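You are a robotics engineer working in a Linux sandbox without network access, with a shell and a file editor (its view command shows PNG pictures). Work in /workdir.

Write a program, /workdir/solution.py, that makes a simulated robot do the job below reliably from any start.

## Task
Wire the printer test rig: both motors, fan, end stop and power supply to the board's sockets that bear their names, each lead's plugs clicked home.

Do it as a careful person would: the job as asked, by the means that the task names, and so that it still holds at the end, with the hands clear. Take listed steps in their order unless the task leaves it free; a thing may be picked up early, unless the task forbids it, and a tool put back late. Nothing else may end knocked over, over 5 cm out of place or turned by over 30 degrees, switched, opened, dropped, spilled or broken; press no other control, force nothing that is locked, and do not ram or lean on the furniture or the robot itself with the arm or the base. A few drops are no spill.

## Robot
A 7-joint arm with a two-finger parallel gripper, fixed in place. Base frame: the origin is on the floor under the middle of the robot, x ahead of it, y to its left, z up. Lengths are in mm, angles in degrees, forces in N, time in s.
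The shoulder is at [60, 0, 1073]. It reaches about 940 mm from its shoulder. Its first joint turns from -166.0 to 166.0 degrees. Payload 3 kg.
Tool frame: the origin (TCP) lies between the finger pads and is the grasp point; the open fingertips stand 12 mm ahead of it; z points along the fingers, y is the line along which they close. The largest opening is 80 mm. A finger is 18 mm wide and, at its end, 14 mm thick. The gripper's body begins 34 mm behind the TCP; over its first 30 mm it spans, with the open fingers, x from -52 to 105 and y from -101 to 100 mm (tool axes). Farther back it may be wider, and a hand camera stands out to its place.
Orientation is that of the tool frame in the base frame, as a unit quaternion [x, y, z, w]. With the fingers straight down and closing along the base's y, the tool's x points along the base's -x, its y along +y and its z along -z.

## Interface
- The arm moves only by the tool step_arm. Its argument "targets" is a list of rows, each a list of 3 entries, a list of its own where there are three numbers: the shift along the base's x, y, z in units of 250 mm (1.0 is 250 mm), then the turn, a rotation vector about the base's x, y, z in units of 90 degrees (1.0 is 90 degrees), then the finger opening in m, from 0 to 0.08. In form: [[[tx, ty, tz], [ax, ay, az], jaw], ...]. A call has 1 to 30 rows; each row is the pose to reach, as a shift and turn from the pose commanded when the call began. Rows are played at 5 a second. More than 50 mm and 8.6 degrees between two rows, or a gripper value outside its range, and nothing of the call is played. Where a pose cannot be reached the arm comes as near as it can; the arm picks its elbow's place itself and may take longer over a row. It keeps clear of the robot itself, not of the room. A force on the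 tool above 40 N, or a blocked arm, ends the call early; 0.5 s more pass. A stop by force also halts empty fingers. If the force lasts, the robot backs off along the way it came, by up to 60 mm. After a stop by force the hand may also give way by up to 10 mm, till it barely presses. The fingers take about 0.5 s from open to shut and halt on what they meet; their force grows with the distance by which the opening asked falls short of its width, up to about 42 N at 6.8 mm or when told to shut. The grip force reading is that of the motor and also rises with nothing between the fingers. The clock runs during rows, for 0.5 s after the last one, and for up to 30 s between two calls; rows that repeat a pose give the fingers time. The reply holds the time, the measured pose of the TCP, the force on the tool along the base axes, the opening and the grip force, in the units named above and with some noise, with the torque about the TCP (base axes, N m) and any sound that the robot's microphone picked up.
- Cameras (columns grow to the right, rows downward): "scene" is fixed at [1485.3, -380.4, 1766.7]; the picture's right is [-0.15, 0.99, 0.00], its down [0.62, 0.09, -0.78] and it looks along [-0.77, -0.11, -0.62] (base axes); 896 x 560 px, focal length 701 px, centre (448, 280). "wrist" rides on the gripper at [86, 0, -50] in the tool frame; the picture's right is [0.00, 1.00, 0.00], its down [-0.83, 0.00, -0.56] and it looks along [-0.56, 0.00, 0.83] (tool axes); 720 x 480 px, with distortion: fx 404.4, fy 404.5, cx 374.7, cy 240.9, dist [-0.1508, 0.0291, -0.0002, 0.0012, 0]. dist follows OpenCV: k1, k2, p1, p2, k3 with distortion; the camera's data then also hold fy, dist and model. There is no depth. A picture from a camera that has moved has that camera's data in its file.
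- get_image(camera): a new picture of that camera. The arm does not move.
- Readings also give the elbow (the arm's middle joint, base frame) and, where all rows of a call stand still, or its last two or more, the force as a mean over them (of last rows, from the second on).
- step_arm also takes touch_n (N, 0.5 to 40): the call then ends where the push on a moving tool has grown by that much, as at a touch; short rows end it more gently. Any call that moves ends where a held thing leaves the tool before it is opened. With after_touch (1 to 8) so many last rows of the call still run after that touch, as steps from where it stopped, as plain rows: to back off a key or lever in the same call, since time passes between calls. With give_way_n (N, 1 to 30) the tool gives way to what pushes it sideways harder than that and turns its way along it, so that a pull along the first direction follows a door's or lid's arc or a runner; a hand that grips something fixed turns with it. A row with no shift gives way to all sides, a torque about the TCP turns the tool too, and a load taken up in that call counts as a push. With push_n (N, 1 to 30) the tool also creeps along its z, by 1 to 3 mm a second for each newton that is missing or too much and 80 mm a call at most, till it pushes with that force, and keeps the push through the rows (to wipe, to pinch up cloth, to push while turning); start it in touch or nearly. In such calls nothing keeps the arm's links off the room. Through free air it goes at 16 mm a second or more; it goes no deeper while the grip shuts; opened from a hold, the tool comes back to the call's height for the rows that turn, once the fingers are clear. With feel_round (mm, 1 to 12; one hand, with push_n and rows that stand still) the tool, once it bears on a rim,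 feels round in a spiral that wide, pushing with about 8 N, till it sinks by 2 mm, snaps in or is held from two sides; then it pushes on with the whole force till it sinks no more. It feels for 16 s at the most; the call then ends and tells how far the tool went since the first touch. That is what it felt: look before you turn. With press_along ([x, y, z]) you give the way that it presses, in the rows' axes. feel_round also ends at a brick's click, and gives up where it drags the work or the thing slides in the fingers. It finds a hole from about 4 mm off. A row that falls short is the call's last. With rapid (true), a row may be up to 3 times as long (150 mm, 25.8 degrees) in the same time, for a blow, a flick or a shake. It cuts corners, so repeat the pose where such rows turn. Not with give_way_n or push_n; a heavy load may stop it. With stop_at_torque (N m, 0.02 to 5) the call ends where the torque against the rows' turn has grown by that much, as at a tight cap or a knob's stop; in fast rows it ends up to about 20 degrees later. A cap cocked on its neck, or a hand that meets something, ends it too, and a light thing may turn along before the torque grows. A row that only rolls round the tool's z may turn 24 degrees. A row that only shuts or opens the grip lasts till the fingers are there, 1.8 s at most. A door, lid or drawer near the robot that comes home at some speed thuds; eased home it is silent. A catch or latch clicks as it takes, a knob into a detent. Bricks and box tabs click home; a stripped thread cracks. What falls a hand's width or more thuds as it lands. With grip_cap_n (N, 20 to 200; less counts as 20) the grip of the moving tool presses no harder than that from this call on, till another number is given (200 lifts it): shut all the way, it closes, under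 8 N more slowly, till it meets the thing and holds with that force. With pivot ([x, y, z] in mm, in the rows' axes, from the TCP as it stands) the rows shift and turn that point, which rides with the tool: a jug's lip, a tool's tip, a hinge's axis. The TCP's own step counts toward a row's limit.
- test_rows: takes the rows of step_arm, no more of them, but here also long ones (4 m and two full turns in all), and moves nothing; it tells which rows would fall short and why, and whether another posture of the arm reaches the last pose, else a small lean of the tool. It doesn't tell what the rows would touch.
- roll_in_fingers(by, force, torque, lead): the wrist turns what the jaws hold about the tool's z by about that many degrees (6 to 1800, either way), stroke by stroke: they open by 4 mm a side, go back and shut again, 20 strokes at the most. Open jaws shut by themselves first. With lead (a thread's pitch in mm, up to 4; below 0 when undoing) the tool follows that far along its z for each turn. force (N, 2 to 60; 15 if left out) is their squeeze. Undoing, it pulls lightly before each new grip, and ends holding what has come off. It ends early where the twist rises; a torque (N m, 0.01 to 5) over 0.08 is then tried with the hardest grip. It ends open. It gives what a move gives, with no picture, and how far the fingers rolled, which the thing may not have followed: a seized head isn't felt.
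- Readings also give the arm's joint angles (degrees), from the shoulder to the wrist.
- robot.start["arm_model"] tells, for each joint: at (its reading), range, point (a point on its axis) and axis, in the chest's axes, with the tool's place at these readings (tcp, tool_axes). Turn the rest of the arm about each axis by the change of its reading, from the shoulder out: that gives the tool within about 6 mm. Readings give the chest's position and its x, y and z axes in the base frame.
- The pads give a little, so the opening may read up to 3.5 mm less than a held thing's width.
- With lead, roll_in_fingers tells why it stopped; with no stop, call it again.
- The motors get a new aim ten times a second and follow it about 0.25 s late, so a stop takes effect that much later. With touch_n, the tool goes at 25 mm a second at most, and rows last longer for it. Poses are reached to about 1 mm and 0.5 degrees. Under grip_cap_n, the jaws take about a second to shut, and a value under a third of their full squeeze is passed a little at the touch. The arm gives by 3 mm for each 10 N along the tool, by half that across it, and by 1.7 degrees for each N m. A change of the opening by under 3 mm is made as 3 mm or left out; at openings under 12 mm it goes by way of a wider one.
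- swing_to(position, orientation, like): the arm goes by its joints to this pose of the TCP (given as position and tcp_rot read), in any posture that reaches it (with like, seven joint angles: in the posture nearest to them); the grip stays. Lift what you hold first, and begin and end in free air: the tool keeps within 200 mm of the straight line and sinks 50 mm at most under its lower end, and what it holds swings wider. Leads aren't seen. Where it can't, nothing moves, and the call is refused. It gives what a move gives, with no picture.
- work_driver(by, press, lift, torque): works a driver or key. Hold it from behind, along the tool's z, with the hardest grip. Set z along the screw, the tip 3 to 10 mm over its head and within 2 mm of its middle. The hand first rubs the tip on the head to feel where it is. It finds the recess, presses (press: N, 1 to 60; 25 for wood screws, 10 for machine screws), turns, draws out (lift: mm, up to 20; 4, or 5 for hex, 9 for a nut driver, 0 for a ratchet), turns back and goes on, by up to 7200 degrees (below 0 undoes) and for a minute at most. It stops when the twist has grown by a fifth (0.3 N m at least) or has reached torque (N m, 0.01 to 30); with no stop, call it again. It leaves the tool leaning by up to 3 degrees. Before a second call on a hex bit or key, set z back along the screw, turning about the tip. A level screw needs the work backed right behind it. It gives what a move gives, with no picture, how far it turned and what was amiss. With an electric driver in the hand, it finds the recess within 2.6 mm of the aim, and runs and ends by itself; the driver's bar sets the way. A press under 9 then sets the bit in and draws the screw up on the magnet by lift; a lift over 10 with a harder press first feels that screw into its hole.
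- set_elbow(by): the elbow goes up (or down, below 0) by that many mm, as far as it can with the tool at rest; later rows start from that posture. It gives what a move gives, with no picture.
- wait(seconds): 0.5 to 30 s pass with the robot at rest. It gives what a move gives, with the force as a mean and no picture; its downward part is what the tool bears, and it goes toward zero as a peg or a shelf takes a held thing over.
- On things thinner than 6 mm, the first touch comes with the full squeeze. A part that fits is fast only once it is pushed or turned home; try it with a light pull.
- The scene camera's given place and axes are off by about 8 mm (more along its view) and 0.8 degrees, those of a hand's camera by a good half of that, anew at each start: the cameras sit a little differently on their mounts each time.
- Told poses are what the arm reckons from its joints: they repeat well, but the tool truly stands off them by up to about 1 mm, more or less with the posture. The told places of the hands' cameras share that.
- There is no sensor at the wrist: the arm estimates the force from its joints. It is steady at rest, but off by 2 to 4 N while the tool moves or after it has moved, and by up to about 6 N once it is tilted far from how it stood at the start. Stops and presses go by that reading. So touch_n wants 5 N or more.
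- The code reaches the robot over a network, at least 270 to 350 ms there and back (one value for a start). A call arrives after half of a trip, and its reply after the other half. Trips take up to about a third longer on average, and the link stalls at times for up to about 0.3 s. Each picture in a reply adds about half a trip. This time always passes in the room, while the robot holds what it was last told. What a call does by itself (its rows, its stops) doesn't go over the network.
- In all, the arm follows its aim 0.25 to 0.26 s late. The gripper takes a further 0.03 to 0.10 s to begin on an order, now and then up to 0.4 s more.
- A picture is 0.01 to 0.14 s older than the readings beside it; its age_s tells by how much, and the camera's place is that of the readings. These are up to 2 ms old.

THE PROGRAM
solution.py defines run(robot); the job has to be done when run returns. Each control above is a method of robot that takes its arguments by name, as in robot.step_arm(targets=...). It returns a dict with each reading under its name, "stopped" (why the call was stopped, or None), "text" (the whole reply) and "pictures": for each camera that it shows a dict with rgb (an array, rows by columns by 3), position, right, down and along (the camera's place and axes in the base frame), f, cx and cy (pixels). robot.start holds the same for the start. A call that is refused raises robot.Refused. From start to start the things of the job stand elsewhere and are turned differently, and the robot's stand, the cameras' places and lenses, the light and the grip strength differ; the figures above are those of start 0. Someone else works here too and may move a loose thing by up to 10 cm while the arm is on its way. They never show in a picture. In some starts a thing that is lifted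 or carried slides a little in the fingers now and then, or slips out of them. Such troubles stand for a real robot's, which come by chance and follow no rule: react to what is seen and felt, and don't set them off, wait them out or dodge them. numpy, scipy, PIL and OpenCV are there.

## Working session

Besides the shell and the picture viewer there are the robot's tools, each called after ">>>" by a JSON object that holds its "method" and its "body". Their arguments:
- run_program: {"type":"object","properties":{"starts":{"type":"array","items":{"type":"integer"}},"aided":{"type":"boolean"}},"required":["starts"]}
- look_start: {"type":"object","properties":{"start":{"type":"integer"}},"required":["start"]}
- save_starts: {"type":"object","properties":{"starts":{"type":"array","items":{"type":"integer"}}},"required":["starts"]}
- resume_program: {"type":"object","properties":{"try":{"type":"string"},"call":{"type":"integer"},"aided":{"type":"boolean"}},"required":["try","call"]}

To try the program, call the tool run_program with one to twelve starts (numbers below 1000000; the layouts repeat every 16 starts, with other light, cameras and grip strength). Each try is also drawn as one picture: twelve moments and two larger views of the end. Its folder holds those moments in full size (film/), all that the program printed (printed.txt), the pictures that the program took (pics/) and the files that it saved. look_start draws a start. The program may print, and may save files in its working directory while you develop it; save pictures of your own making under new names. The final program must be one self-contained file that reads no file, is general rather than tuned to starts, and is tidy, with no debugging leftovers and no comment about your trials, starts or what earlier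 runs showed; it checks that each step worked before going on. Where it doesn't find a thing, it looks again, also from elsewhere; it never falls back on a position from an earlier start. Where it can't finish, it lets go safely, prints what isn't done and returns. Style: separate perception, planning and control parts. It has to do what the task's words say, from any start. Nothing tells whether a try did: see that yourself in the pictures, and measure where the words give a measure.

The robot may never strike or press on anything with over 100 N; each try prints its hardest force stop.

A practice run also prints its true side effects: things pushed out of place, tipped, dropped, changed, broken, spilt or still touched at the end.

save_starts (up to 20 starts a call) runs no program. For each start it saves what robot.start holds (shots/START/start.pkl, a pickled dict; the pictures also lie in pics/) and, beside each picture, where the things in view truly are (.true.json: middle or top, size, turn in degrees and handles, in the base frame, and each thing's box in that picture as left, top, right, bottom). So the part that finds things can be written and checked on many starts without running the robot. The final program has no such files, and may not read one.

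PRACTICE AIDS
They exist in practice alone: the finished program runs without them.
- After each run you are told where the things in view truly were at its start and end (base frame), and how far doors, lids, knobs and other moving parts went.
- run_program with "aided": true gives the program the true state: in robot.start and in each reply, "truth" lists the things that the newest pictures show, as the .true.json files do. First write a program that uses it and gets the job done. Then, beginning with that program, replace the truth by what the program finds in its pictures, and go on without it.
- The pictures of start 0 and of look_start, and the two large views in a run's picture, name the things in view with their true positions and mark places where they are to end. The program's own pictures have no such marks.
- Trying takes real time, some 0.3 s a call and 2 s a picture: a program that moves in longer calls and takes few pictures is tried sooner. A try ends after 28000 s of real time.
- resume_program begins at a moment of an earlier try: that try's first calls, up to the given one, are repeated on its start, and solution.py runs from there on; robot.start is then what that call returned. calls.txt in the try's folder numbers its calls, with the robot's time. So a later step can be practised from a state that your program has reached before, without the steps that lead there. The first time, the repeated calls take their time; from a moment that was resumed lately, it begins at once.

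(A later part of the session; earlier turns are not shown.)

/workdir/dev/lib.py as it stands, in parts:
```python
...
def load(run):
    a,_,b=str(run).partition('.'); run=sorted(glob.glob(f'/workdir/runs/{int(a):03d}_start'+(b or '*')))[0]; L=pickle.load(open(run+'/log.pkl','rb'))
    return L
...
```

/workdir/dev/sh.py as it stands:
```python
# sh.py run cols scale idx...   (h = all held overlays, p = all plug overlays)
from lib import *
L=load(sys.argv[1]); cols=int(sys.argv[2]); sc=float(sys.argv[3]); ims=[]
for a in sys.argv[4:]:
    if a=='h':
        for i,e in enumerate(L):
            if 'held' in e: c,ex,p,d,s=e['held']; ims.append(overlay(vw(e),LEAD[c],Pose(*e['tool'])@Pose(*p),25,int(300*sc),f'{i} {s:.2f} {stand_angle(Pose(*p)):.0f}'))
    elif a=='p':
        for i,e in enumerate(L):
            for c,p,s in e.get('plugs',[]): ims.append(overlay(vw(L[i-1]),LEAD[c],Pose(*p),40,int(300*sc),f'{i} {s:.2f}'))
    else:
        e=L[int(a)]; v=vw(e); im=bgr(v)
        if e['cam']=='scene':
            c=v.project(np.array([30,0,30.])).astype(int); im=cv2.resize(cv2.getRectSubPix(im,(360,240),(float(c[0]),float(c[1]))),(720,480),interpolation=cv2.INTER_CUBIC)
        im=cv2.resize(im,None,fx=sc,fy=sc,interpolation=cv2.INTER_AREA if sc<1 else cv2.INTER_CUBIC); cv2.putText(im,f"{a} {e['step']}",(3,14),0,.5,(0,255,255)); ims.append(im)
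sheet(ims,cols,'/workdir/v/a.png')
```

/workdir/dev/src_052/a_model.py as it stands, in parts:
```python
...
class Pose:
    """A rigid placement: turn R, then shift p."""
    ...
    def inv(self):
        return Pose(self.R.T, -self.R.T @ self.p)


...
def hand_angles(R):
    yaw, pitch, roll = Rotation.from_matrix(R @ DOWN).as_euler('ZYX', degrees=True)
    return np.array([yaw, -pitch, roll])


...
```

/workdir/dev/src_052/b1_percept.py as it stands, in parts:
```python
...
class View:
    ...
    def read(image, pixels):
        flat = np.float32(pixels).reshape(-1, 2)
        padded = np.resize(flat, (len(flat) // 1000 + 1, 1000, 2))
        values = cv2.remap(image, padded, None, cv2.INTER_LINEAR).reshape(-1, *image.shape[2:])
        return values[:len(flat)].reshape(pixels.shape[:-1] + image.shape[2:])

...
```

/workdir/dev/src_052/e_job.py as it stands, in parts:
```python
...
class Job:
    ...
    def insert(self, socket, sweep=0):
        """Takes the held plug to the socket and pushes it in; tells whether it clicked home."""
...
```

>>> {"method": "run_program", "body": {"starts": [128,129,130,131,132,133,134,135], "aided": true}}

```text
start 128: the program ran to its end; ended at 2487 s after 1306 calls; force stops 1, the hardest at 40 N; side effects: rig blue lead b is still touched; picture: runs/052_start128/film.png
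truly, at the start (base frame, mm): green motor lead middle [735.0, -179.0, 884.0]; green plug middle [744.0, -102.0, 885.0], turned -169.0 degrees; green plug middle [697.0, -113.0, 885.0], turned -169.0 degrees; red fan lead middle [728.0, -249.0, 883.0]; red plug middle [679.0, -190.0, 886.0], turned -121.0 degrees; red plug middle [655.0, -231.0, 885.0], turned -124.0 degrees; yellow power lead middle [422.0, -678.0, 883.0]; yellow plug middle [401.0, -604.0, 885.0], turned -146.0 degrees; yellow plug middle [361.0, -631.0, 885.0], turned -146.0 degrees; white switch lead middle [317.0, -638.0, 883.0]; white plug middle [259.0, -582.0, 885.0], turned -106.0 degrees; white plug middle [246.0, -628.0, 885.0], turned -106.0 degrees; blue motor lead middle [208.0, -751.0, 883.0]; blue plug middle [192.0, -676.0, 885.0], turned -150.0 degrees; blue plug middle [151.0, -700.0, 885.0], turned -150.0 degrees
truly, at the end (base frame, mm): green motor lead middle [545.0, -413.0, 954.0]; green plug middle [523.0, -345.0, 916.0], turned -135.0 degrees; green plug middle [534.0, -451.0, 950.0], turned 46.0 degrees; red fan lead middle [439.0, -526.0, 914.0]; red plug middle [472.0, -484.0, 914.0], turned -135.0 degrees; red plug middle [444.0, -524.0, 898.0], turned -40.0 degrees; yellow power lead middle [566.0, -297.0, 977.0]; yellow plug middle [547.0, -319.0, 915.0], turned -135.0 degrees; yellow plug middle [610.0, -287.0, 940.0], turned 45.0 degrees; white switch lead middle [472.0, -453.0, 954.0]; white plug middle [478.0, -390.0, 915.0], turned -136.0 degrees; white plug middle [410.0, -456.0, 914.0], turned -135.0 degrees; blue motor lead middle [432.0, -488.0, 942.0]; blue plug middle [455.0, -414.0, 915.0], turned -135.0 degrees; blue plug middle [364.0, -529.0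, 918.0], turned -106.0 degrees; frame corner middle [567.0, -637.0, 889.0], turned -135.0 degrees
truly, parts that move: frame corner screw turns from 0 (shut) to 1440 (open) degrees: 0 at the start, 0 to 0 on the way, 0 at the end
                                                                                                                                                                                                                                                                                                                                                                                                                                                                                                                                                                                                                                                                                                                                                                                                                                                                                                                                                                                                                                                                                                                                                                                                                                                                                                                                                                                                                                                                                                                                                                                                                                                                                                                                                                                                                                                                                                                                                                                                                                                                                                                                                                                                                                                      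                                                                                                                                                                                                                                                                                                                                            .

start 129: the program ran to its end; ended at 1288 s after 679 calls; force stops 1, the hardest at 40 N; side effects: none; picture: runs/052_start129/film.png
truly, at the start (base frame, mm): green motor lead middle [880.0, 287.0, 883.0]; green plug middle [817.0, 332.0, 885.0], turned -108.0 degrees; green plug middle [803.0, 286.0, 885.0], turned -108.0 degrees; red fan lead middle [808.0, 249.0, 883.0]; red plug middle [737.0, 283.0, 885.0], turned -93.0 degrees; red plug middle [734.0, 235.0, 885.0], turned -93.0 degrees; yellow power lead middle [745.0, -272.0, 883.0]; yellow plug middle [690.0, -255.0, 885.0], turned -116.0 degrees; yellow plug middle [669.0, -298.0, 885.0], turned -116.0 degrees; white switch lead middle [845.0, -304.0, 883.0]; white plug middle [770.0, -289.0, 885.0], turned -84.0 degrees; white plug middle [775.0, -336.0, 885.0], turned -84.0 degrees; blue motor lead middle [745.0, -406.0, 883.0]; blue plug middle [669.0, -415.0, 885.0], turned -65.0 degrees; blue plug middle [689.0, -459.0, 885.0], turned -65.0 degrees
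truly, at the end (base frame, mm): green motor lead middle [781.0, -13.0, 943.0]; green plug middle [797.0, -43.0, 950.0], turned -90.0 degrees; green plug middle [713.0, 27.0, 915.0], turned -91.0 degrees; red fan lead middle [749.0, -58.0, 961.0]; red plug middle [713.0, -4.0, 915.0], turned -90.0 degrees; red plug middle [776.0, -109.0, 914.0], turned -90.0 degrees; yellow power lead middle [730.0, 128.0, 945.0]; yellow plug middle [713.0, 61.0, 915.0], turned -90.0 degrees; yellow plug middle [733.0, 128.0, 940.0], turned -90.0 degrees; white switch lead middle [745.0, -104.0, 957.0]; white plug middle [714.0, -38.0, 915.0], turned -90.0 degrees; white plug middle [711.0, -133.0, 914.0], turned -90.0 degrees; blue motor lead middle [766.0, -22.0, 959.0]; blue plug middle [796.0, 38.0, 950.0], turned -90.0 degrees; blue plug middle [713.0, -72.0, 915.0], turned 90.0 degrees; frame corner screw middle [920.0, -128.0, 902.0], turned to 0.0 degrees (shut 0.0, open 1440.0)
truly, parts that move: frame corner screw turns from 0 (shut) to 1440 (open) degrees: 0 at the start, 0 to 0 on the way, 0 at the end
                                                                                                                                                                                                                                                                                                                                                                                                                                                                                                                                                                                                                                                                                                                                                                                                                                                                                                                                                                                                                                                                                                                                                                                                                                                                                                                             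                                                                                                                                                                                                                                                                                                                                                                                                                                                                                                                                                                                                                                                                                                                                                                                                                                                                                                                                                                                                                                                                                                                                                                                                                                                                     .

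start 130: the program ran to its end; ended at 1013 s after 542 calls; force stops 0; side effects: none; picture: runs/052_start130/film.png
truly, at the start (base frame, mm): green motor lead middle [703.0, 289.0, 883.0]; green plug middle [645.0, 339.0, 885.0], turned -113.0 degrees; green plug middle [626.0, 295.0, 885.0], turned -113.0 degrees; red fan lead middle [780.0, 237.0, 883.0]; red plug middle [714.0, 276.0, 886.0], turned -103.0 degrees; red plug middle [704.0, 229.0, 885.0], turned -102.0 degrees; yellow power lead middle [755.0, -280.0, 884.0]; yellow plug middle [686.0, -241.0, 885.0], turned -104.0 degrees; yellow plug middle [681.0, -293.0, 886.0], turned -101.0 degrees; white switch lead middle [718.0, -339.0, 883.0]; white plug middle [641.0, -335.0, 885.0], turned -76.0 degrees; white plug middle [653.0, -381.0, 885.0], turned -76.0 degrees; blue motor lead middle [729.0, -425.0, 883.0]; blue plug middle [652.0, -421.0, 885.0], turned -75.0 degrees; blue plug middle [665.0, -467.0, 885.0], turned -75.0 degrees; frame corner screw middle [820.0, -128.0, 902.0], turned to 0.0 degrees (shut 0.0, open 1440.0)
truly, at the end (base frame, mm): green motor lead middle [679.0, -13.0, 944.0]; green plug middle [695.0, -43.0, 950.0], turned -90.0 degrees; green plug middle [613.0, 28.0, 915.0], turned -90.0 degrees; red fan lead middle [666.0, -46.0, 953.0]; red plug middle [677.0, -109.0, 914.0], turned -90.0 degrees; red plug middle [613.0, -5.0, 915.0], turned -91.0 degrees; yellow power lead middle [598.0, 95.0, 971.0]; yellow plug middle [612.0, 61.0, 915.0], turned -90.0 degrees; yellow plug middle [631.0, 128.0, 940.0], turned 90.0 degrees; white switch lead middle [645.0, -91.0, 953.0]; white plug middle [613.0, -38.0, 915.0], turned -90.0 degrees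; white plug middle [610.0, -133.0, 914.0], turned -90.0 degrees; blue motor lead middle [663.0, -23.0, 957.0]; blue plug middle [696.0, 37.0, 950.0], turned -91.0 degrees; blue plug middle [613.0, -71.0, 915.0], turned 90.0 degrees; frame corner screw middle [820.0, -128.0, 902.0], turned to 0.0 degrees (shut 0.0, open 1440.0)
truly, parts that move: frame corner screw turns from 0 (shut) to 1440 (open) degrees: 0 at the start, 0 to 0 on the way, 0 at the end
                                                                                                                                                                                                                                                                                                                                                                                                                                                                                                                                                                                                                                                                                                                                                                                                                                                                                                                                                                                                                                                                                                                                                                                                                                                                                                                                                                                                                                                                                                                                                                                                                                                                                                                                                                                                                                                                                                                                                                                                               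                                                                                                                                                                                                                                                                                                                                                                                                                                                                                                                                                                                   .

start 131: the program ran to its end; ended at 1305 s after 688 calls; force stops 0; side effects: none; picture: runs/052_start131/film.png
truly, at the start (base frame, mm): green motor lead middle [831.0, 220.0, 883.0]; green plug middle [758.0, 245.0, 885.0], turned -91.0 degrees; green plug middle [757.0, 197.0, 885.0], turned -91.0 degrees; red fan lead middle [721.0, 156.0, 883.0]; red plug middle [646.0, 174.0, 885.0], turned -85.0 degrees; red plug middle [650.0, 126.0, 885.0], turned -85.0 degrees; yellow power lead middle [747.0, -349.0, 883.0]; yellow plug middle [675.0, -318.0, 885.0], turned -97.0 degrees; yellow plug middle [673.0, -366.0, 885.0], turned -96.0 degrees; white switch lead middle [805.0, -394.0, 884.0]; white plug middle [728.0, -386.0, 886.0], turned -78.0 degrees; white plug middle [738.0, -434.0, 885.0], turned -76.0 degrees; blue motor lead middle [689.0, -555.0, 883.0]; blue plug middle [616.0, -533.0, 885.0], turned -89.0 degrees; blue plug middle [617.0, -581.0, 885.0], turned -89.0 degrees
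truly, at the end (base frame, mm): green motor lead middle [727.0, -107.0, 953.0]; green plug middle [663.0, -73.0, 915.0], turned -91.0 degrees; green plug middle [747.0, -143.0, 950.0], turned 90.0 degrees; red fan lead middle [718.0, -142.0, 954.0]; red plug middle [727.0, -209.0, 914.0], turned -89.0 degrees; red plug middle [664.0, -104.0, 915.0], turned -91.0 degrees; yellow power lead middle [657.0, -2.0, 966.0]; yellow plug middle [663.0, -39.0, 915.0], turned -90.0 degrees; yellow plug middle [683.0, 28.0, 940.0], turned 90.0 degrees; white switch lead middle [679.0, -193.0, 979.0]; white plug middle [661.0, -138.0, 915.0], turned -90.0 degrees; white plug middle [661.0, -233.0, 914.0], turned -90.0 degrees; blue motor lead middle [708.0, -115.0, 948.0]; blue plug middle [663.0, -173.0, 915.0], turned -90.0 degrees; blue plug middle [746.0, -63.0, 950.0], turned -91.0 degrees; frame corner screw middle [870.0, -228.0, 902.0], turned to 0.0 degrees (shut 0.0, open 1440.0)
truly, parts that move: frame corner screw turns from 0 (shut) to 1440 (open) degrees: 0 at the start, 0 to 0 on the way, 0 at the end
                                                                                                                                                                                                                                                                                                                                                                                                                                                                                                                                                                                                                                                                                                                                                                                                                                                                                                                                                                                                                                                                                                                                                                                                                                                                                                                     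                                                                                                                                                                                                                                                                                                                                                                                                                                                                                                                                                                                                                                                                                                                                                                                                                                                                                                                                                                                                                                                                                                                                                                                                                                                                             .

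start 132: the program ran to its end; ended at 1001 s after 545 calls; force stops 0; side effects: none; picture: runs/052_start132/film.png
truly, at the start (base frame, mm): green motor lead middle [614.0, 295.0, 883.0]; green plug middle [559.0, 349.0, 885.0], turned -117.0 degrees; green plug middle [538.0, 307.0, 885.0], turned -117.0 degrees; red fan lead middle [613.0, 216.0, 883.0]; red plug middle [547.0, 255.0, 885.0], turned -103.0 degrees; red plug middle [536.0, 208.0, 885.0], turned -103.0 degrees; yellow power lead middle [556.0, -276.0, 883.0]; yellow plug middle [481.0, -259.0, 885.0], turned -85.0 degrees; yellow plug middle [485.0, -306.0, 885.0], turned -85.0 degrees; white switch lead middle [629.0, -308.0, 883.0]; white plug middle [553.0, -319.0, 885.0], turned -64.0 degrees; white plug middle [573.0, -362.0, 885.0], turned -64.0 degrees; blue motor lead middle [630.0, -462.0, 883.0]; blue plug middle [570.0, -415.0, 885.0], turned -110.0 degrees; blue plug middle [553.0, -460.0, 885.0], turned -110.0 degrees
truly, at the end (base frame, mm): green motor lead middle [581.0, -13.0, 944.0]; green plug middle [596.0, -43.0, 950.0], turned -90.0 degrees; green plug middle [513.0, 28.0, 915.0], turned -90.0 degrees; red fan lead middle [567.0, -45.0, 958.0]; red plug middle [577.0, -109.0, 914.0], turned -89.0 degrees; red plug middle [513.0, -4.0, 915.0], turned -91.0 degrees; yellow power lead middle [509.0, 90.0, 974.0]; yellow plug middle [514.0, 61.0, 915.0], turned -90.0 degrees; yellow plug middle [533.0, 128.0, 940.0], turned 90.0 degrees; white switch lead middle [551.0, -96.0, 962.0]; white plug middle [513.0, -38.0, 915.0], turned -90.0 degrees; white plug middle [513.0, -133.0, 914.0], turned -90.0 degrees; blue motor lead middle [568.0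, -30.0, 962.0]; blue plug middle [596.0, 36.0, 950.0], turned -90.0 degrees; blue plug middle [513.0, -71.0, 915.0], turned 91.0 degrees; frame corner screw middle [720.0, -128.0, 902.0], turned to 0.0 degrees (shut 0.0, open 1440.0)
truly, parts that move: frame corner screw turns from 0 (shut) to 1440 (open) degrees: 0 at the start, 0 to 0 on the way, 0 at the end
                                                                                                                                                                                                                                                                                                                                                                                                                                                                                                                                                                                                                                                                                                                                                                                                                                                                                                                                                                                                                                                                                                                                                                                                                                                                                                                                                                                                                                                                                                                                                                                                                                                                                                                                                                                                                                                                                                                                                                                                                                                                                                              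                                                                                                                                                                                                                                                                                                                                                                                                                                                                                    .

start 133: the program ran to its end; ended at 962 s after 531 calls; force stops 0; side effects: none; picture: runs/052_start133/film.png
truly, at the start (base frame, mm): green motor lead middle [585.0, 229.0, 883.0]; green plug middle [513.0, 255.0, 885.0], turned -92.0 degrees; green plug middle [511.0, 207.0, 885.0], turned -92.0 degrees; red fan lead middle [559.0, 139.0, 883.0]; red plug middle [489.0, 170.0, 885.0], turned -95.0 degrees; red plug middle [484.0, 122.0, 885.0], turned -95.0 degrees; yellow power lead middle [543.0, -319.0, 883.0]; yellow plug middle [468.0, -337.0, 885.0], turned -58.0 degrees; yellow plug middle [494.0, -378.0, 885.0], turned -58.0 degrees; white switch lead middle [655.0, -448.0, 883.0]; white plug middle [604.0, -391.0, 885.0], turned -120.0 degrees; white plug middle [580.0, -432.0, 885.0], turned -120.0 degrees; blue motor lead middle [698.0, -512.0, 883.0]; blue plug middle [621.0, -525.0, 885.0], turned -64.0 degrees; blue plug middle [642.0, -560.0, 885.0], turned -68.0 degrees; frame corner screw middle [720.0, -228.0, 902.0], turned to 0.0 degrees (shut 0.0, open 1440.0)
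truly, at the end (base frame, mm): green motor lead middle [577.0, -131.0, 951.0]; green plug middle [597.0, -143.0, 950.0], turned -90.0 degrees; green plug middle [513.0, -73.0, 915.0], turned -90.0 degrees; red fan lead middle [568.0, -144.0, 954.0]; red plug middle [577.0, -209.0, 914.0], turned -90.0 degrees; red plug middle [514.0, -105.0, 915.0], turned -92.0 degrees; yellow power lead middle [506.0, -10.0, 973.0]; yellow plug middle [514.0, -39.0, 915.0], turned -90.0 degrees; yellow plug middle [532.0, 28.0, 940.0], turned 90.0 degrees; white switch lead middle [550.0, -197.0, 964.0]; white plug middle [514.0, -138.0, 915.0], turned -90.0 degrees; white plug middle [513.0, -233.0, 914.0], turned -90.0 degrees; blue motor lead middle [565.0, -122.0, 957.0]; blue plug middle [596.0, -63.0, 950.0], turned -90.0 degrees; blue plug middle [514.0, -171.0, 915.0], turned 90.0 degrees; frame corner screw middle [720.0, -228.0, 902.0], turned to 0.0 degrees (shut 0.0, open 1440.0)
truly, parts that move: frame corner screw turns from 0 (shut) to 1440 (open) degrees: 0 at the start, 0 to 0 on the way, 0 at the end
                                                                                                                                                                                                                                                                                                                                                                                                                                                                                                                                                                                                                                                                                                                                                                                                                                                                                                                                                                                                                                                                                                                                                                                                                                                                                                                    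                                                                                                                                                                                                                                                                                                                                                                                                                                                                                                                                                                                                                                                                                                                                                                                                                                                                                                                                                                                                                                                                                                                                                                                                                                                                              .

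start 134: the program ran to its end; ended at 982 s after 519 calls; force stops 0; side effects: none; picture: runs/052_start134/film.png
truly, at the start (base frame, mm): green motor lead middle [641.0, 248.0, 883.0]; green plug middle [568.0, 272.0, 885.0], turned -90.0 degrees; green plug middle [568.0, 224.0, 885.0], turned -90.0 degrees; red fan lead middle [795.0, 140.0, 882.0]; red plug middle [727.0, 163.0, 885.0], turned -86.0 degrees; red plug middle [731.0, 115.0, 885.0], turned -86.0 degrees; yellow power lead middle [789.0, -379.0, 883.0]; yellow plug middle [733.0, -326.0, 885.0], turned -115.0 degrees; yellow plug middle [712.0, -370.0, 885.0], turned -115.0 degrees; white switch lead middle [679.0, -442.0, 883.0]; white plug middle [604.0, -427.0, 885.0], turned -83.0 degrees; white plug middle [609.0, -475.0, 885.0], turned -84.0 degrees; blue motor lead middle [753.0, -484.0, 883.0]; blue plug middle [676.0, -488.0, 885.0], turned -68.0 degrees; blue plug middle [694.0, -533.0, 885.0], turned -69.0 degrees
truly, at the end (base frame, mm): green motor lead middle [686.0, -119.0, 952.0]; green plug middle [697.0, -143.0, 950.0], turned -90.0 degrees; green plug middle [613.0, -73.0, 915.0], turned -90.0 degrees; red fan lead middle [671.0, -161.0, 946.0]; red plug middle [677.0, -209.0, 914.0], turned -89.0 degrees; red plug middle [613.0, -105.0, 915.0], turned -90.0 degrees; yellow power lead middle [608.0, -5.0, 974.0]; yellow plug middle [612.0, -39.0, 915.0], turned -90.0 degrees; yellow plug middle [634.0, 28.0, 941.0], turned 90.0 degrees; white switch lead middle [656.0, -196.0, 958.0]; white plug middle [614.0, -138.0, 915.0], turned -90.0 degrees; white plug middle [614.0, -233.0, 914.0], turned -90.0 degrees; blue motor lead middle [665.0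, -125.0, 959.0]; blue plug middle [696.0, -64.0, 950.0], turned -90.0 degrees; blue plug middle [613.0, -172.0, 915.0], turned 90.0 degrees; frame corner screw middle [820.0, -228.0, 902.0], turned to 0.0 degrees (shut 0.0, open 1440.0)
truly, parts that move: frame corner screw turns from 0 (shut) to 1440 (open) degrees: 0 at the start, 0 to 0 on the way, 0 at the end
                                                                                                                                                                                                                                                                                                                                                                                                                                                                                                                                                                                                                                                                                                                                                                                                                                                                                                                                                                                                                                                                                                                                                                                                                                                                                                                                                                                                                                                                                                                                                                                                                                                                                                                                                                                                                                                                                                                                                                                                                                                                                                           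                                                                                                                                                                                                                                                                                                                                                                                                                                                                                       .

start 135: the program ran to its end; ended at 1733 s after 927 calls; force stops 0; side effects: none; picture: runs/052_start135/film.png
truly, at the start (base frame, mm): green motor lead middle [779.0, 258.0, 883.0]; green plug middle [723.0, 311.0, 885.0], turned -116.0 degrees; green plug middle [702.0, 268.0, 885.0], turned -116.0 degrees; red fan lead middle [654.0, 221.0, 883.0]; red plug middle [583.0, 251.0, 885.0], turned -95.0 degrees; red plug middle [580.0, 203.0, 885.0], turned -95.0 degrees; yellow power lead middle [749.0, -300.0, 883.0]; yellow plug middle [673.0, -292.0, 885.0], turned -78.0 degrees; yellow plug middle [683.0, -339.0, 885.0], turned -78.0 degrees; white switch lead middle [660.0, -448.0, 883.0]; white plug middle [597.0, -405.0, 885.0], turned -108.0 degrees; white plug middle [584.0, -450.0, 885.0], turned -105.0 degrees; blue motor lead middle [686.0, -512.0, 883.0]; blue plug middle [612.0, -509.0, 885.0], turned -74.0 degrees; blue plug middle [619.0, -548.0, 885.0], turned -78.0 degrees
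truly, at the end (base frame, mm): green motor lead middle [685.0, -55.0, 952.0]; green plug middle [695.0, -93.0, 950.0], turned -90.0 degrees; green plug middle [614.0, -23.0, 915.0], turned -90.0 degrees; red fan lead middle [810.0, -194.0, 898.0]; red plug middle [794.0, -130.0, 890.0], turned -118.0 degrees; red plug middle [768.0, -150.0, 890.0], turned 175.0 degrees; yellow power lead middle [648.0, 58.0, 939.0]; yellow plug middle [613.0, 11.0, 915.0], turned -89.0 degrees; yellow plug middle [632.0, 79.0, 940.0], turned 90.0 degrees; white switch lead middle [640.0, -126.0, 940.0]; white plug middle [614.0, -88.0, 915.0], turned -90.0 degrees; white plug middle [612.0, -185.0, 915.0], turned 91.0 degrees; blue motor lead middle [678.0, -70.0, 965.0]; blue plug middle [614.0, -121.0, 915.0], turned -89.0 degrees; blue plug middle [697.0, -14.0, 950.0], turned 90.0 degrees; glass wash jar middle [846.0, -34.0, 925.0], turned -86.0 degrees
truly, parts that move: frame corner screw turns from 0 (shut) to 1440 (open) degrees: 0 at the start, 0 to 0 on the way, 0 at the end; spares case latch slides from 0 (shut) to 26 (open) mm: 0 at the start, 0 to 0 on the way, 0 at the end
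                                                                                                                                                                                                                                                                                                                                                                                                                                                                                                                                                                                                                                                                                                                                                                                                                                                                                                                                                                                                                                                                                                                                                                                                                                                                                                                                                                                                                                                                                                                                                                                                                                                                                                                                                                                                                                                                                                                                                                                                                                                                                                                                                                                                                                                                                                                                                                                                                                                                                                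                                                                                                  .
```

```bash
cd /workdir; cat dev/sb.sh dev/pr.sh; dev/sb.sh 052 14 | cut -c1-170
```

```text
#!/bin/bash
# sb.sh RUN : setbacks and stops of all starts
for d in /workdir/runs/$(printf %03d $1)_start*; do echo "== $(basename $d) stand_ups $(grep -c stand_up $d/printed.txt) inserts $(grep -c '] insert' $d/printed.txt) t $(tail -1 $d/calls.log | awk '{for(i=1;i<=NF;i++) if($i ~ /^[0-9]+\.[0-9]$/){print $i; exit}}')"
awk '/^\[[0-9]+\|/{step=$0} /lead:|^Not|^All|^Stop|^The|Error|Enough$|stopped|SHORT|pop|thud|state|REFUSED|crossing/{if(step!=last){print step; last=step} print "    " $0}' $d/printed.txt | sed -E 's/ +/ /g; s/\[ /[/g; s/ \]/]/g; s/stopped in row ([0-9]+): (.{25}).*/STOP\1 \2/' | cut -c1-120 | head -${2:-30}; done
#!/bin/bash
# pr.sh RUN START from to [pattern to drop]
f=$(ls -d /workdir/runs/$(printf %03d $1)_start$2)/printed.txt
awk -v a=${3:-0} -v b=${4:-99999} '/^\[[0-9]+\|/{split(substr($1,2),x,"|"); n=x[1]+0} n>=a&&n<=b' $f | grep -v -E "${5:-walls|mouth|took|probes|^  File|^    [a-z~ ]*[a-z~^]}" | sed -E 's/ +/ /g; s/\[ /[/g; s/ \]/]/g; s/stopped in row ([0-9]+): (.{25}).*/STOP\1 \2/' | cut -c1-130
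== 042_start16 stand_ups 0 inserts 0 t 44.9
 crossing [64.7 265.7 2.5]
```

```bash
cd /workdir; dev/sb.sh 52 16 | cut -c1-170
```

```text
== 052_start128 stand_ups 21 inserts 22 t 2484.8
[14|21] pick green board Y MOTOR
 crossing 86 [39.7 262.4 2.5]
 crossing 177 [52.6 259.4 2.5]
[220|409] stand_up red board FAN
 fan lead: the plug can not go in as it is held
[285|542] pick red FAN
 fan lead: no plug can be gripped where it lies
[313|592] unplug red board FAN
 [315] [-7. -1.1 52.8] F [-0.1 -2.6 1.7] w 20.0 0.6 STOP8 the force on the tool cha
 [317] [-9.8 1.3 57.3] F [-1.2 -2.1 0.8] w 20.0 0.9 STOP5 the force on the tool cha
 [319] [-9.4 -0.3 57.5] F [-1.1 -0.4 0.7] w 19.6 0.0 STOP5 the force on the tool cha
 [320] [-9.4 -0.6 57.1] F [-0.1 -0.6 1.5] w 19.6 0.1 STOP2 the force on the tool cha
 fan lead: something is in the way of the fingers
[330|618] pick red FAN
 fan lead: no plug can be gripped where it lies
[340|637] unplug red board FAN
== 052_start129 stand_ups 13 inserts 15 t 1287.1
[10|15] pick green board Y MOTOR
 [21] [90.5 290.2 13.7] F [2. 2.7 1.7] w 15.6 32.8 STOP1 the force on the tool pas
[203|382] stand_up blue board X MOTOR
 [205] [0.3 -51.9 48.] F [1.2 -2.2 2.3] w 10.3 32.1 STOP4 the force on the tool cha
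[273|515] pick red FAN
 fan lead: no plug can be gripped where it lies
[283|539] unplug red board FAN
 [288] [-3.5 -1.4 66.8] F [-0.6 -1.3 1.6] w 15.4 33.1 pop
[340|643] insert red board FAN
 fan lead: the plug can not go in as it is held
[348|659] pick red board FAN
 [362] [72.2 -191.4 25.7] F [0.1 -1.1 2.] w 9.9 32.9 STOP6 the force on the tool cha
 fan lead: the plug has slid in the fingers
[671|1280] check yellow 
 All ten plugs have clicked home.
== 052_start130 stand_ups 15 inserts 10 t 1012.0
[10|15] pick green board Y MOTOR
 crossing 114 [131.5 270.7 2.5]
 crossing 124 [135.3 277. 2.5]
[534|1004] check yellow 
 state Y MOTOR hidden
 All ten plugs have clicked home.
== 052_start131 stand_ups 14 inserts 15 t 1304.4
[195|360] stand_up blue board X MOTOR
 X motor lead: the plug can not be stood up as it is held
[196|365] put_down blue 
 [200] [72. 162.3 65.7] F [-1.4 1. 1.9] w 10.4 42.0 STOP7 the force on the tool cha
[204|382] pick blue board X MOTOR
 X motor lead: the plug has moved
[216|400] pick blue board X MOTOR
 X motor lead: no plug can be gripped where it lies
[238|437] unplug blue X MOTOR
 [243] [78.8 41.2 101.6] F [2.3 0.2 -1.5] w 15.5 26.5 pop
[266|497] pick blue X MOTOR
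 X motor lead: no plug can be gripped where it lies
[276|521] unplug blue board X MOTOR
 [281] [-3.9 -66.7 66.6] F [0.7 1. 0.] w 15.5 26.1 pop
[314|593] stand_up blue X MOTOR
 [317] [-0.7 -105. 37.8] F [0.6 1.5 1.9] w 15.5 25.2 STOP4 the force on the tool cha
== 052_start132 stand_ups 16 inserts 10 t 999.9
[537|992] check yellow 
 state Y MOTOR hidden
 All ten plugs have clicked home.
== 052_start133 stand_ups 11 inserts 11 t 961.8
[523|954] check yellow 
 All ten plugs have clicked home.
== 052_start134 stand_ups 13 inserts 10 t 981.0
[511|973] check yellow 
 All ten plugs have clicked home.
== 052_start135 stand_ups 17 inserts 11 t 1719.0
[189|342] stand_up blue board X MOTOR
 [202] [62.3 -88.8 61.1] F [0.2 0. 1.2] w 0.0 10.4 STOP4 the held thing left the t
 X motor lead: STOP4 the held thing left the t
[206|373] pick blue board X MOTOR
 X motor lead: no plug can be gripped where it lies
[214|384] unplug blue X MOTOR
 [219] [79.4 41.9 102.1] F [-0.2 2.1 0.2] w 15.4 32.0 pop
[313|569] insert red board FAN
 [317] [-5. -1.2 44.7] F [-0.1 2.9 3.2] w 0.0 13.7 STOP6 the held thing left the t
 fan lead: STOP6 the held thing left the t
[321|581] pick red FAN
 crossing 175 [172.5 29.5 2.5]
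[337|619] stand_up red FAN
 [338] [147.5 -58.6 383.7] F [1.5 2.2 1.] w 15.0 32.4 SHORT 
 fan lead: a pose is out of reach
 [339] [146.3 -58.3 385.4] F [0.5 2.6 1.2] w 15.0 32.4 SHORT 
```

```bash
cd /workdir; dev/pr.sh 52 128 195 345
```

```text
[201|378] pick red board FAN
 #44 none; truth [array([22.8, 237.8, 10.6]), array([24.7, 196.2, 8.5])]
 #47 plug [24.3 196.6 8.1] dir -168 dip -1 roll 89 sc 0.93 err [-0.4 0.4 -0.4] 24
 #47 plug [22.3 237. 11.] dir 171 dip 14 roll 89 sc 0.92 err [-0.5 -0.9 0.4] 86
 grasp [12.4 -0. -8.] [26.9 198.7 18.8] open 25 w 11.0 cost 6.9 others 405
 grasp [-8.8 -0. 0.] [25.2 236.5 19.] open 23 w 11.0 cost 5.5 others 756
 #49 held [3.5 9.9] 90 sc 0.81 w 10 exp [2.8 10.7] 90 true [2.1 9.6] [88, 90]
[220|409] stand_up red board FAN
 wall ([56.0, 164.0, 41.0], 42, 6.0, 22)
 swing 2/4/8/35 2/8/13/35 3/10/17/35 10/4/6/20 14/2/3/20 17/1/3/20 20/1/3/20 22/1/3/20
 #50 held [-7.2 11.6] 9 sc 0.67@9 0.50@104 w 10 exp [-6.7 9.6] 3 true [-7.8 11.4] [9, 9]
fan lead: the plug can not go in as it is held
[233|433] put_down red 
 #51 hanging [-52.7 18.7 0.]
[243|458] pick red board FAN
 #54 plug [74.8 292. 6.2] dir 23 dip -2 roll 1 sc 0.85 err [-1.9 -1.1 0.7] 2
 #54 plug [28. 258. 8.6] dir -133 dip 1 roll 89 sc 0.79 err [-0. 0.5 0.1] 86
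 grasp [-157.1 -10. 0.] [70.7 290.3 14.3] open 28 w 16.0 cost 1.8 others 487
 grasp [46.6 -0. 0.] [30.1 260.2 15.] open 23 w 11.0 cost 13.5 others 644
 #56 held [5. 8.4] 82 sc 0.65 w 15 exp [3.1 9.1] 81 true [5.4 8.4] [82, 78]
[257|484] stand_up red board FAN
 wall ([56.0, 164.0, 41.0], 42, 6.0, 17)
 swing 1/5/10/35 2/8/12/35 4/9/13/34 11/2/5/20 14/2/2/20 17/3/5/20
 #57 held [-2. 9.8] 20 sc 0.75@20 0.30@82 w 15 exp [-1.6 10.7] 15 true [-2.6 10.2] [23, 19]
 #58 hanging [0. 0. 0.]
[270|516] insert red board FAN
 #59 held [-1.9 9.8] 19 sc 0.73 w 15 exp [-2. 9.8] 20 true [-3.5 10.2] [21, 19]
 push 5.7/4 4.2/8 3.8/10 3.2/14 -0.2/8 -0.1/11 True grip 34.9
[285|542] pick red FAN
 #62 none; truth [array([0.3, -0.2, 36.]), array([18. , -2.7, 32.9])]
 #65 none; truth [array([0.3, -0.2, 36.]), array([18. , -2.7, 32.9])]
 #68 none; truth [array([0.3, -0.2, 36.]), array([18. , -2.7, 32.9])]
 #71 plug [19. 1.1 28.8] dir -73 dip 14 roll 21 sc 0.71 err [1. 3.8 -4.] 118
 grasp None
fan lead: no plug can be gripped where it lies
[313|592] unplug red board FAN
 [315] [-7. -1.1 52.8] F [-0.1 -2.6 1.7] w 20.0 0.6 STOP8 the force on the tool cha
 [317] [-9.8 1.3 57.3] F [-1.2 -2.1 0.8] w 20.0 0.9 STOP5 the force on the tool cha
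 [319] [-9.4 -0.3 57.5] F [-1.1 -0.4 0.7] w 19.6 0.0 STOP5 the force on the tool cha
 [320] [-9.4 -0.6 57.1] F [-0.1 -0.6 1.5] w 19.6 0.1 STOP2 the force on the tool cha
fan lead: something is in the way of the fingers
[324|612] check red 
[330|618] pick red FAN
 #77 plug [13.7 6.3 29.1] dir 36 dip -7 roll 48 sc 0.73 err [-9.1 -4.4 0.3] 67
 grasp None
fan lead: no plug can be gripped where it lies
[340|637] unplug red board FAN
 [342] [-9.1 -0.2 56.4] F [0.8 -1.3 2.7] w 19.8 0.8 STOP7 the force on the tool cha
 [344] [-9.1 0.2 56.3] F [-0.8 -1.3 1.] w 20.0 1.0 STOP6 the force on the tool cha
 [346] [-8.3 -0.5 55.1] F [-0.4 -2.2 2.4] w 20.0 1.3 STOP6 the force on the tool cha
 [347] [-8.2 -0.6 54.8] F [-0.8 -1.6 3.4] w 20.0 1.0 STOP3 the force on the tool cha
fan lead: something is in the way of the fingers
```

```bash
cd /workdir; dev/pr.sh 52 135 290 420
```

```text
[298|535] stand_up red board FAN
 wall ([56.0, 164.0, 41.0], 42, 6.0, 19)
 swing 2/3/8/34 3/6/11/33 3/9/16/33 5/10/18/21 12/4/10/20 14/4/9/20 17/3/9/20 19/3/8/20
 #61 held [-2.3 8.7] 27 sc 0.88@27 0.51@44 w 15 exp [-1.8 8.4] 15 true [-2.1 9.6] [26, 16]
 #62 hanging [-0.3 27. 0.]
[313|569] insert red board FAN
 #63 held [-2.5 9.1] 32 sc 0.82 w 15 exp [-2.3 8.7] 27 true [-4.6 10.3] [32, 22]
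 [317] [-5. -1.2 44.7] F [-0.1 2.9 3.2] w 0.0 13.7 STOP6 the held thing left the t
fan lead: STOP6 the held thing left the t
[321|581] pick red FAN
 posture [-95. -38. 67. 106. 34. 91. -32.] -> [-6. -9. 0. 108. -0. 81. -5.]
 #66 plug [82.5 136.6 46.5] dir 104 dip -1 roll 3 sc 0.92 err [-0.3 0.6 -0.8] 3
 #66 plug [19.7 25. 30.4] dir 85 dip 79 roll 89 sc 0.68 err [0.8 -0.4 -1.4] 12
 grasp [-76.1 -0. 0.] [83.2 133.7 54.] open 29 w 16.0 cost 1.8 others 136
 crossing 175 [172.5 29.5 2.5]
 grasp [-4.5 16. 8.] [17.9 23.6 39.3] open 24 w 16.0 cost 6.1 others 434
 #68 held [5.4 6.2] 93 sc 0.73 w 15 exp [3.3 7.6] 89 true [3. 7.4] [91, 89]
[337|619] stand_up red FAN
 wall ([63.0, -94.0, 24.0], 42, 6.0, 19)
 [338] [147.5 -58.6 383.7] F [1.5 2.2 1.] w 15.0 32.4 SHORT 
fan lead: a pose is out of reach
 [339] [146.3 -58.3 385.4] F [0.5 2.6 1.2] w 15.0 32.4 SHORT 
fan lead: while putting it down, a pose is out of reach
 [341] [147.7 -58.1 53.4] F [0.4 1.3 4.8] w 15.0 32.0 STOP5 the force on the tool cha
[345|644] pick red FAN
 #71 none; truth [array([182.4, -75.6, 10.6]), array([156. , -95.9, 10.4])]
 #74 none; truth [array([182.4, -75.6, 10.6]), array([156. , -95.9, 10.4])]
 #77 none; truth [array([182.4, -75.6, 10.6]), array([156. , -95.9, 10.4])]
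 #80 none; truth [array([182.4, -75.6, 10.6]), array([156. , -95.9, 10.4])]
 #83 none; truth [array([182.4, -75.6, 10.6]), array([156. , -95.9, 10.4])]
 #86 none; truth [array([182.4, -75.6, 10.6]), array([156. , -95.9, 10.4])]
 #89 none; truth [array([182.4, -75.6, 10.6]), array([156. , -95.9, 10.4])]
 #92 none; truth [array([182.4, -75.6, 10.6]), array([156. , -95.9, 10.4])]
fan lead: no loose plug was found
[397|721] pinch_cord red 
 #98 none; truth [array([182.4, -75.6, 10.6]), array([156. , -95.9, 10.4])]
 pinch 0 1841 None
fan lead: the cord can not be pinched where it lies
[411|744] pick red FAN
 #101 plug [154.8 -95.6 9.1] dir 63 dip 9 roll 1 sc 0.94 err [-1.2 0.3 -1.2] 22
 #101 plug [181.1 -74.2 10.] dir 154 dip 19 roll 13 sc 0.90 err [-1.2 1.4 -0.6] 11
 grasp None
 grasp None
fan lead: no plug can be gripped where it lies
[419|770] pinch_cord red 
 #107 plug [154.9 -95.5 10.1] dir 66 dip 5 roll 70 sc 0.92 err [-1.1 0.5 -0.3] 19
 #107 plug [181.6 -74.6 10.] dir 157 dip 23 roll 11 sc 0.90 err [-0.8 1. -0.6] 7
 pinch 2 14499 (array([167.6, -139.1, 83.7]), array([12.7, -0. , 0.]))
fan lead: the fingers missed the cord
```

```bash
cd /workdir/dev; python3 sh.py 052.128 4 0.5 47 50 51 54 56 57 58 59 2>&1 | tail -2; grep -E '^(33[6-9]|340) ' ../runs/052_start135/calls.log | cut -c1-420; grep -h 'hanging' ../runs/05[012]_*/printed.txt | grep -c '\[0. 0. 0.\]'; grep -h 'hanging' ../runs/05[012]_*/printed.txt | wc -l
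```

```text
337 pick red FAN 619.1 23  [172.2  29.1 291.5] [-75.8   1.1   3.8] F [0.3 1.  1. ] 15.0 32.1 [-0. 32. -3. 59.  2. 85. 73.] | 
338 stand_up red FAN 622.7 27  [147.5 -58.6 383.7] [-33.6   1.3   7.8] F [1.5 2.2 1. ] 15.0 32.4 [-13.  43.   4.  27.   4. 106.  25.] | out of reach, approached as far as the arm can: row 10 (row 10: the arm is stretched; short by 7.0 mm and 3.0 degrees)
339 None 623.7 2  [146.3 -58.3 385.4] [-33.6   1.5   7.9] F [0.5 2.6 1.2] 15.0 32.4 [-12.  46.   4.  21.   4. 109.  25.] | out of reach, approached as far as the arm can: row 1 (row 1: the arm is stretched; short by 7.0 mm and 0.0 degrees)
340 None 636.4 30 8 [147.  -58.3  88.6] [-33.5   0.2   1.7] F [0.7 3.4 2.4] 15.0 32.5 [-13.  33.   4.  86.  -1.  60.  25.] | 
8
186
```

View /workdir/v/a.png

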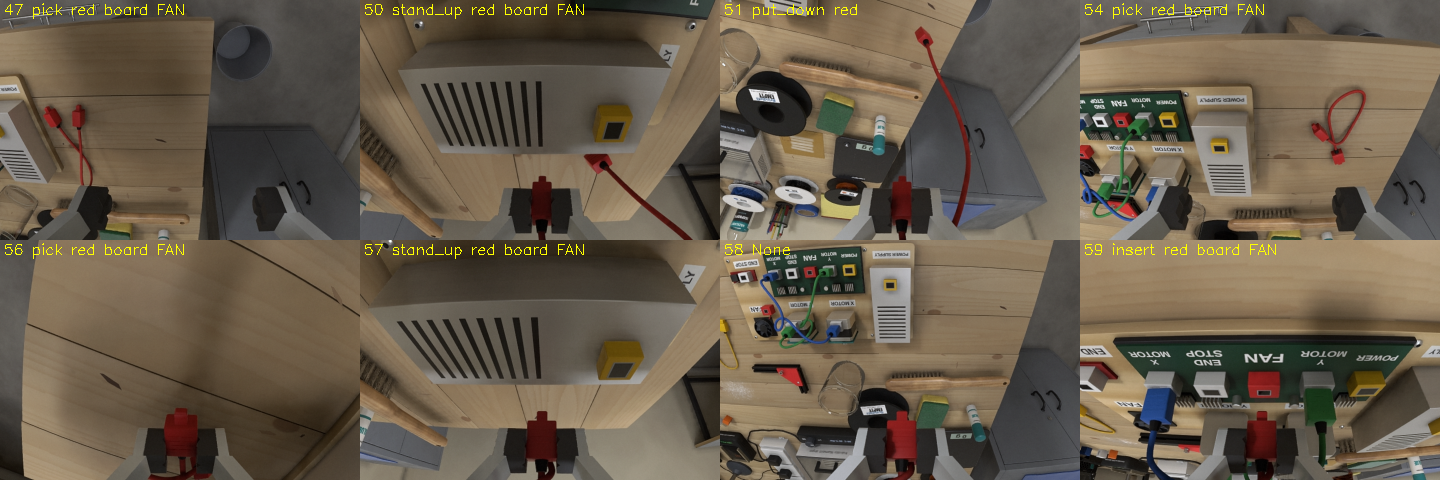

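```bash
cd /workdir/dev; cat > t56.py <<'EOF'
import glob,re,pickle,sys,numpy as np
sys.path.insert(0,'.')
exec(''.join(open(f).read() for f in sorted(glob.glob('/workdir/src/*.py'))))
np.set_printoptions(precision=0,suppress=True)
for d in sorted(glob.glob('/workdir/runs/0[45][0-9]_start*')):
    if int(d.split('/')[-1][:3])<int(sys.argv[1]): continue
    try: T=open(d+'/printed.txt').read().split('\n')
    except: continue
    L=None
    for i,l in enumerate(T):
        m=re.match(r'\s+#(\d+) hanging \[0. 0. 0.\]',l)
        if m:
            L=L or pickle.load(open(d+'/log.pkl','rb')); e=L[int(m[1])]
            col=[x for x in T[:i] if x.startswith('[')][-1].split()[2]
            F=Pose(*e['frame']); tool=Pose(*e['tool'])
            print(d.split('/')[-1],m[1],col,'hand',tool.p,hand_angles(tool.R),[F.inv(t['centre'])-tool.p for t in e['truth'] or [] if t['name']==col+' plug'], [x[:60] for x in T[i:i+14] if 'lead:' in x][:1])
EOF
python3 t56.py 46
```

```text
047_start33 63 yellow hand [ 62. 147. 304.] [-1.  8.  2.] [array([-1., -0., -6.]), array([   2.,  -42., -185.])] []
047_start48 27 red hand [ 95. 114. 305.] [90.  0.  0.] [array([ -49.,   41., -200.]), array([ -0.,   5., -13.])] ['fan lead: the plug can not go in as it is held']
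047_start48 36 red hand [  27. -235.  385.] [ 0. -0. -0.] [array([  2.,   0., -10.]), array([ 25.,   4., -20.])] ['fan lead: no plug can be gripped where it lies']
047_start48 45 red hand [ 62. 147. 385.] [1. 4. 1.] [array([ 4., -0., -9.]), array([ 29.,   2., -18.])] ['fan lead: no plug can be gripped where it lies']
048_start61 42 red hand [  27. -235.  385.] [-0.  0. -0.] [array([  53.,  -10., -148.]), array([  2.,  -0., -10.])] ['fan lead: no plug can be gripped where it lies']
048_start64 27 red hand [108. 300. 305.] [18. 16.  3.] [array([  16.,   57., -193.]), array([  9.,   3., -12.])] []
048_start64 34 red hand [ 62. 147. 305.] [-0. -0.  0.] [array([  3.,  -1., -11.]), array([ 27.,   2., -23.])] []
048_start64 157 green hand [  24. -205.  385.] [ 0.  0. -0.] [array([ 2.,  0., -9.]), array([ -19.,   26., -178.])] ['Y motor lead: no plug can be gripped where it lies']
050_start81 66 yellow hand [109. 299. 385.] [17. 40.  2.] [array([-0.,  1., -9.]), array([  42.,   21., -215.])] []
050_start84 106 yellow hand [ 17. 205. 305.] [ 0. -0. -0.] [array([-0.,  0., -8.]), array([  -7.,   49., -196.])] []
050_start90 75 yellow hand [110. 300. 384.] [16. 39.  9.] [array([ 0.,  2., -8.]), array([  53.,    1., -215.])] []
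052_start128 58 red hand [ 40. 156. 305.] [ 0. -0.  0.] [array([  3.,   0., -10.]), array([ 26.,   2., -20.])] ['fan lead: no plug can be gripped where it lies']
052_start128 85 red hand [  11. -234.  304.] [ 0. -0. -0.] [array([ -0.,   0., -14.]), array([27., 20., -0.])] ['fan lead: no loose plug was found']
052_start128 112 red hand [ 40. 157. 385.] [ 0. -0. -0.] [array([  2.,   1., -13.]), array([  0.,  12., -40.])] []
052_start129 86 yellow hand [ 94. 294. 385.] [17. 36.  2.] [array([-1.,  1., -8.]), array([  40.,   24., -216.])] []
052_start131 56 blue hand [  30. -236.  385.] [ 1. 14. -8.] [array([ 3., -1., -9.]), array([  12.,   19., -148.])] ['X motor lead: no plug can be gripped where it lies']
```

```bash
cd /workdir; dev/pr.sh 52 131 165 345 | grep -v -E '^ (swing|wall|push)' | cut -c1-110
```

```text
[172|313] stand_up blue board X MOTOR
 #38 held [-9. 12.4] 5 sc 0.51@5 0.30@81 w 10 exp [-1. 8.5] 19 true [-5.2 10.5] [25, 25]
[185|337] insert blue board X MOTOR
 #39 held [-9. 12.5] 5 sc 0.46@5 0.54@29 0.54@29 0.55@116 w 10 exp [-9. 12.4] 5 true [-4.4 10.3] [5, 5]
 #40 held [-8.9 12.3] 3 sc 0.47@3 0.47@20 0.47@28 0.52@115 w 10 exp [-9. 12.5] 5 true [-5.1 10.5] [4, 4]
[193|357] insert blue board X MOTOR
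 #41 held [-13.9 12.2] 115 sc 0.40@1 0.55@28 0.50@30 0.56@115 w 10 exp [-8.9 12.3] 3 true [-4.5 10.] [3, 3]
[195|360] stand_up blue board X MOTOR
X motor lead: the plug can not be stood up as it is held
[196|365] put_down blue 
 [200] [72. 162.3 65.7] F [-1.4 1. 1.9] w 10.4 42.0 STOP7 the force on the tool cha
[204|382] pick blue board X MOTOR
 #44 plug [72.2 147.5 59.1] dir -119 dip 88 roll 37 sc 0.87 err [-0.4 -0.4 0.7] 2
 grasp [21.5 16. 0.] [70.6 146.9 68.1] open 29 w 16.0 cost 0.6 others 0
X motor lead: the plug has moved
[216|400] pick blue board X MOTOR
 #48 none; truth [array([83.8, 42.9, 70.4]), array([142.2, 64.9, 10.])]
 #51 none; truth [array([83.8, 42.9, 70.4]), array([142.2, 64.9, 10.])]
 #54 plug [139.6 66.8 11.3] dir 130 dip -10 roll 72 sc 0.68 err [-2.6 1.9 1.3] 43
 grasp None
X motor lead: no plug can be gripped where it lies
[238|437] unplug blue X MOTOR
 [243] [78.8 41.2 101.6] F [2.3 0.2 -1.5] w 15.5 26.5 pop
 #55 held [-2. 8.8] 25 sc 0.62 w 16 exp [-1.3 8.5] 21 true [-1.9 9.3] [23, 19]
 #56 hanging [0. 0. 0.]
[247|463] insert blue board X MOTOR
 #57 held [-2.4 9.2] 25 sc 0.58 w 16 exp [-2. 8.8] 25 true [-2.3 8.7] [27, 23]
[266|497] pick blue X MOTOR
 #60 plug [18.6 -80.4 23.] dir -92 dip -11 roll 84 sc 0.97 err [1.1 0.7 -0.8] 84
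 grasp [-61.9 -10. 16.] [16.7 -80.8 33.9] open 35 w 11.0 cost 37.4 others 1056
X motor lead: no plug can be gripped where it lies
[276|521] unplug blue board X MOTOR
 [281] [-3.9 -66.7 66.6] F [0.7 1. 0.] w 15.5 26.1 pop
 #61 held [-2.6 9.9] 25 sc 0.65 w 16 exp [-1.3 9.2] 21 true [-2.1 9.2] [25, 17]
 #62 hanging [-33.7 17.8 0.]
[285|545] insert blue board X MOTOR
 #63 held [-2.4 9.6] 26 sc 0.61 w 16 exp [-2.6 9.9] 25 true [-2.3 10.1] [26, 24]
[301|572] pick blue X MOTOR
 #66 plug [-33.1 -98.5 16.1] dir -60 dip -10 roll 2 sc 0.93 err [0.1 0.3 0.3] 2
 grasp [120.4 -0. -8.] [-35.8 -96.7 25.3] open 31 w 16.0 cost 5.7 others 3
 #68 held [2.6 9.6] 99 sc 0.30 w 16 exp [2.6 9.6] 99 true [1.5 10.1] [98, 82]
[314|593] stand_up blue X MOTOR
 [317] [-0.7 -105. 37.8] F [0.6 1.5 1.9] w 15.5 25.2 STOP4 the force on the tool cha
 #69 held [2.6 9.6] 99 sc 0.30 w 16 exp [2.6 9.6] 99 true [1.9 11.3] [99, -15]
[319|603] stand_up blue X MOTOR
 #70 held [-8.1 16.] 28 sc 0.65@28 0.30@99 w 15 exp [-4.8 10.8] 23 true [-8.7 15.7] [32, 26]
[332|626] insert blue X MOTOR
 #71 held [-7.6 15.8] 28 sc 0.69 w 15 exp [-8.1 16.] 28 true [-7.7 15.2] [30, 26]
```

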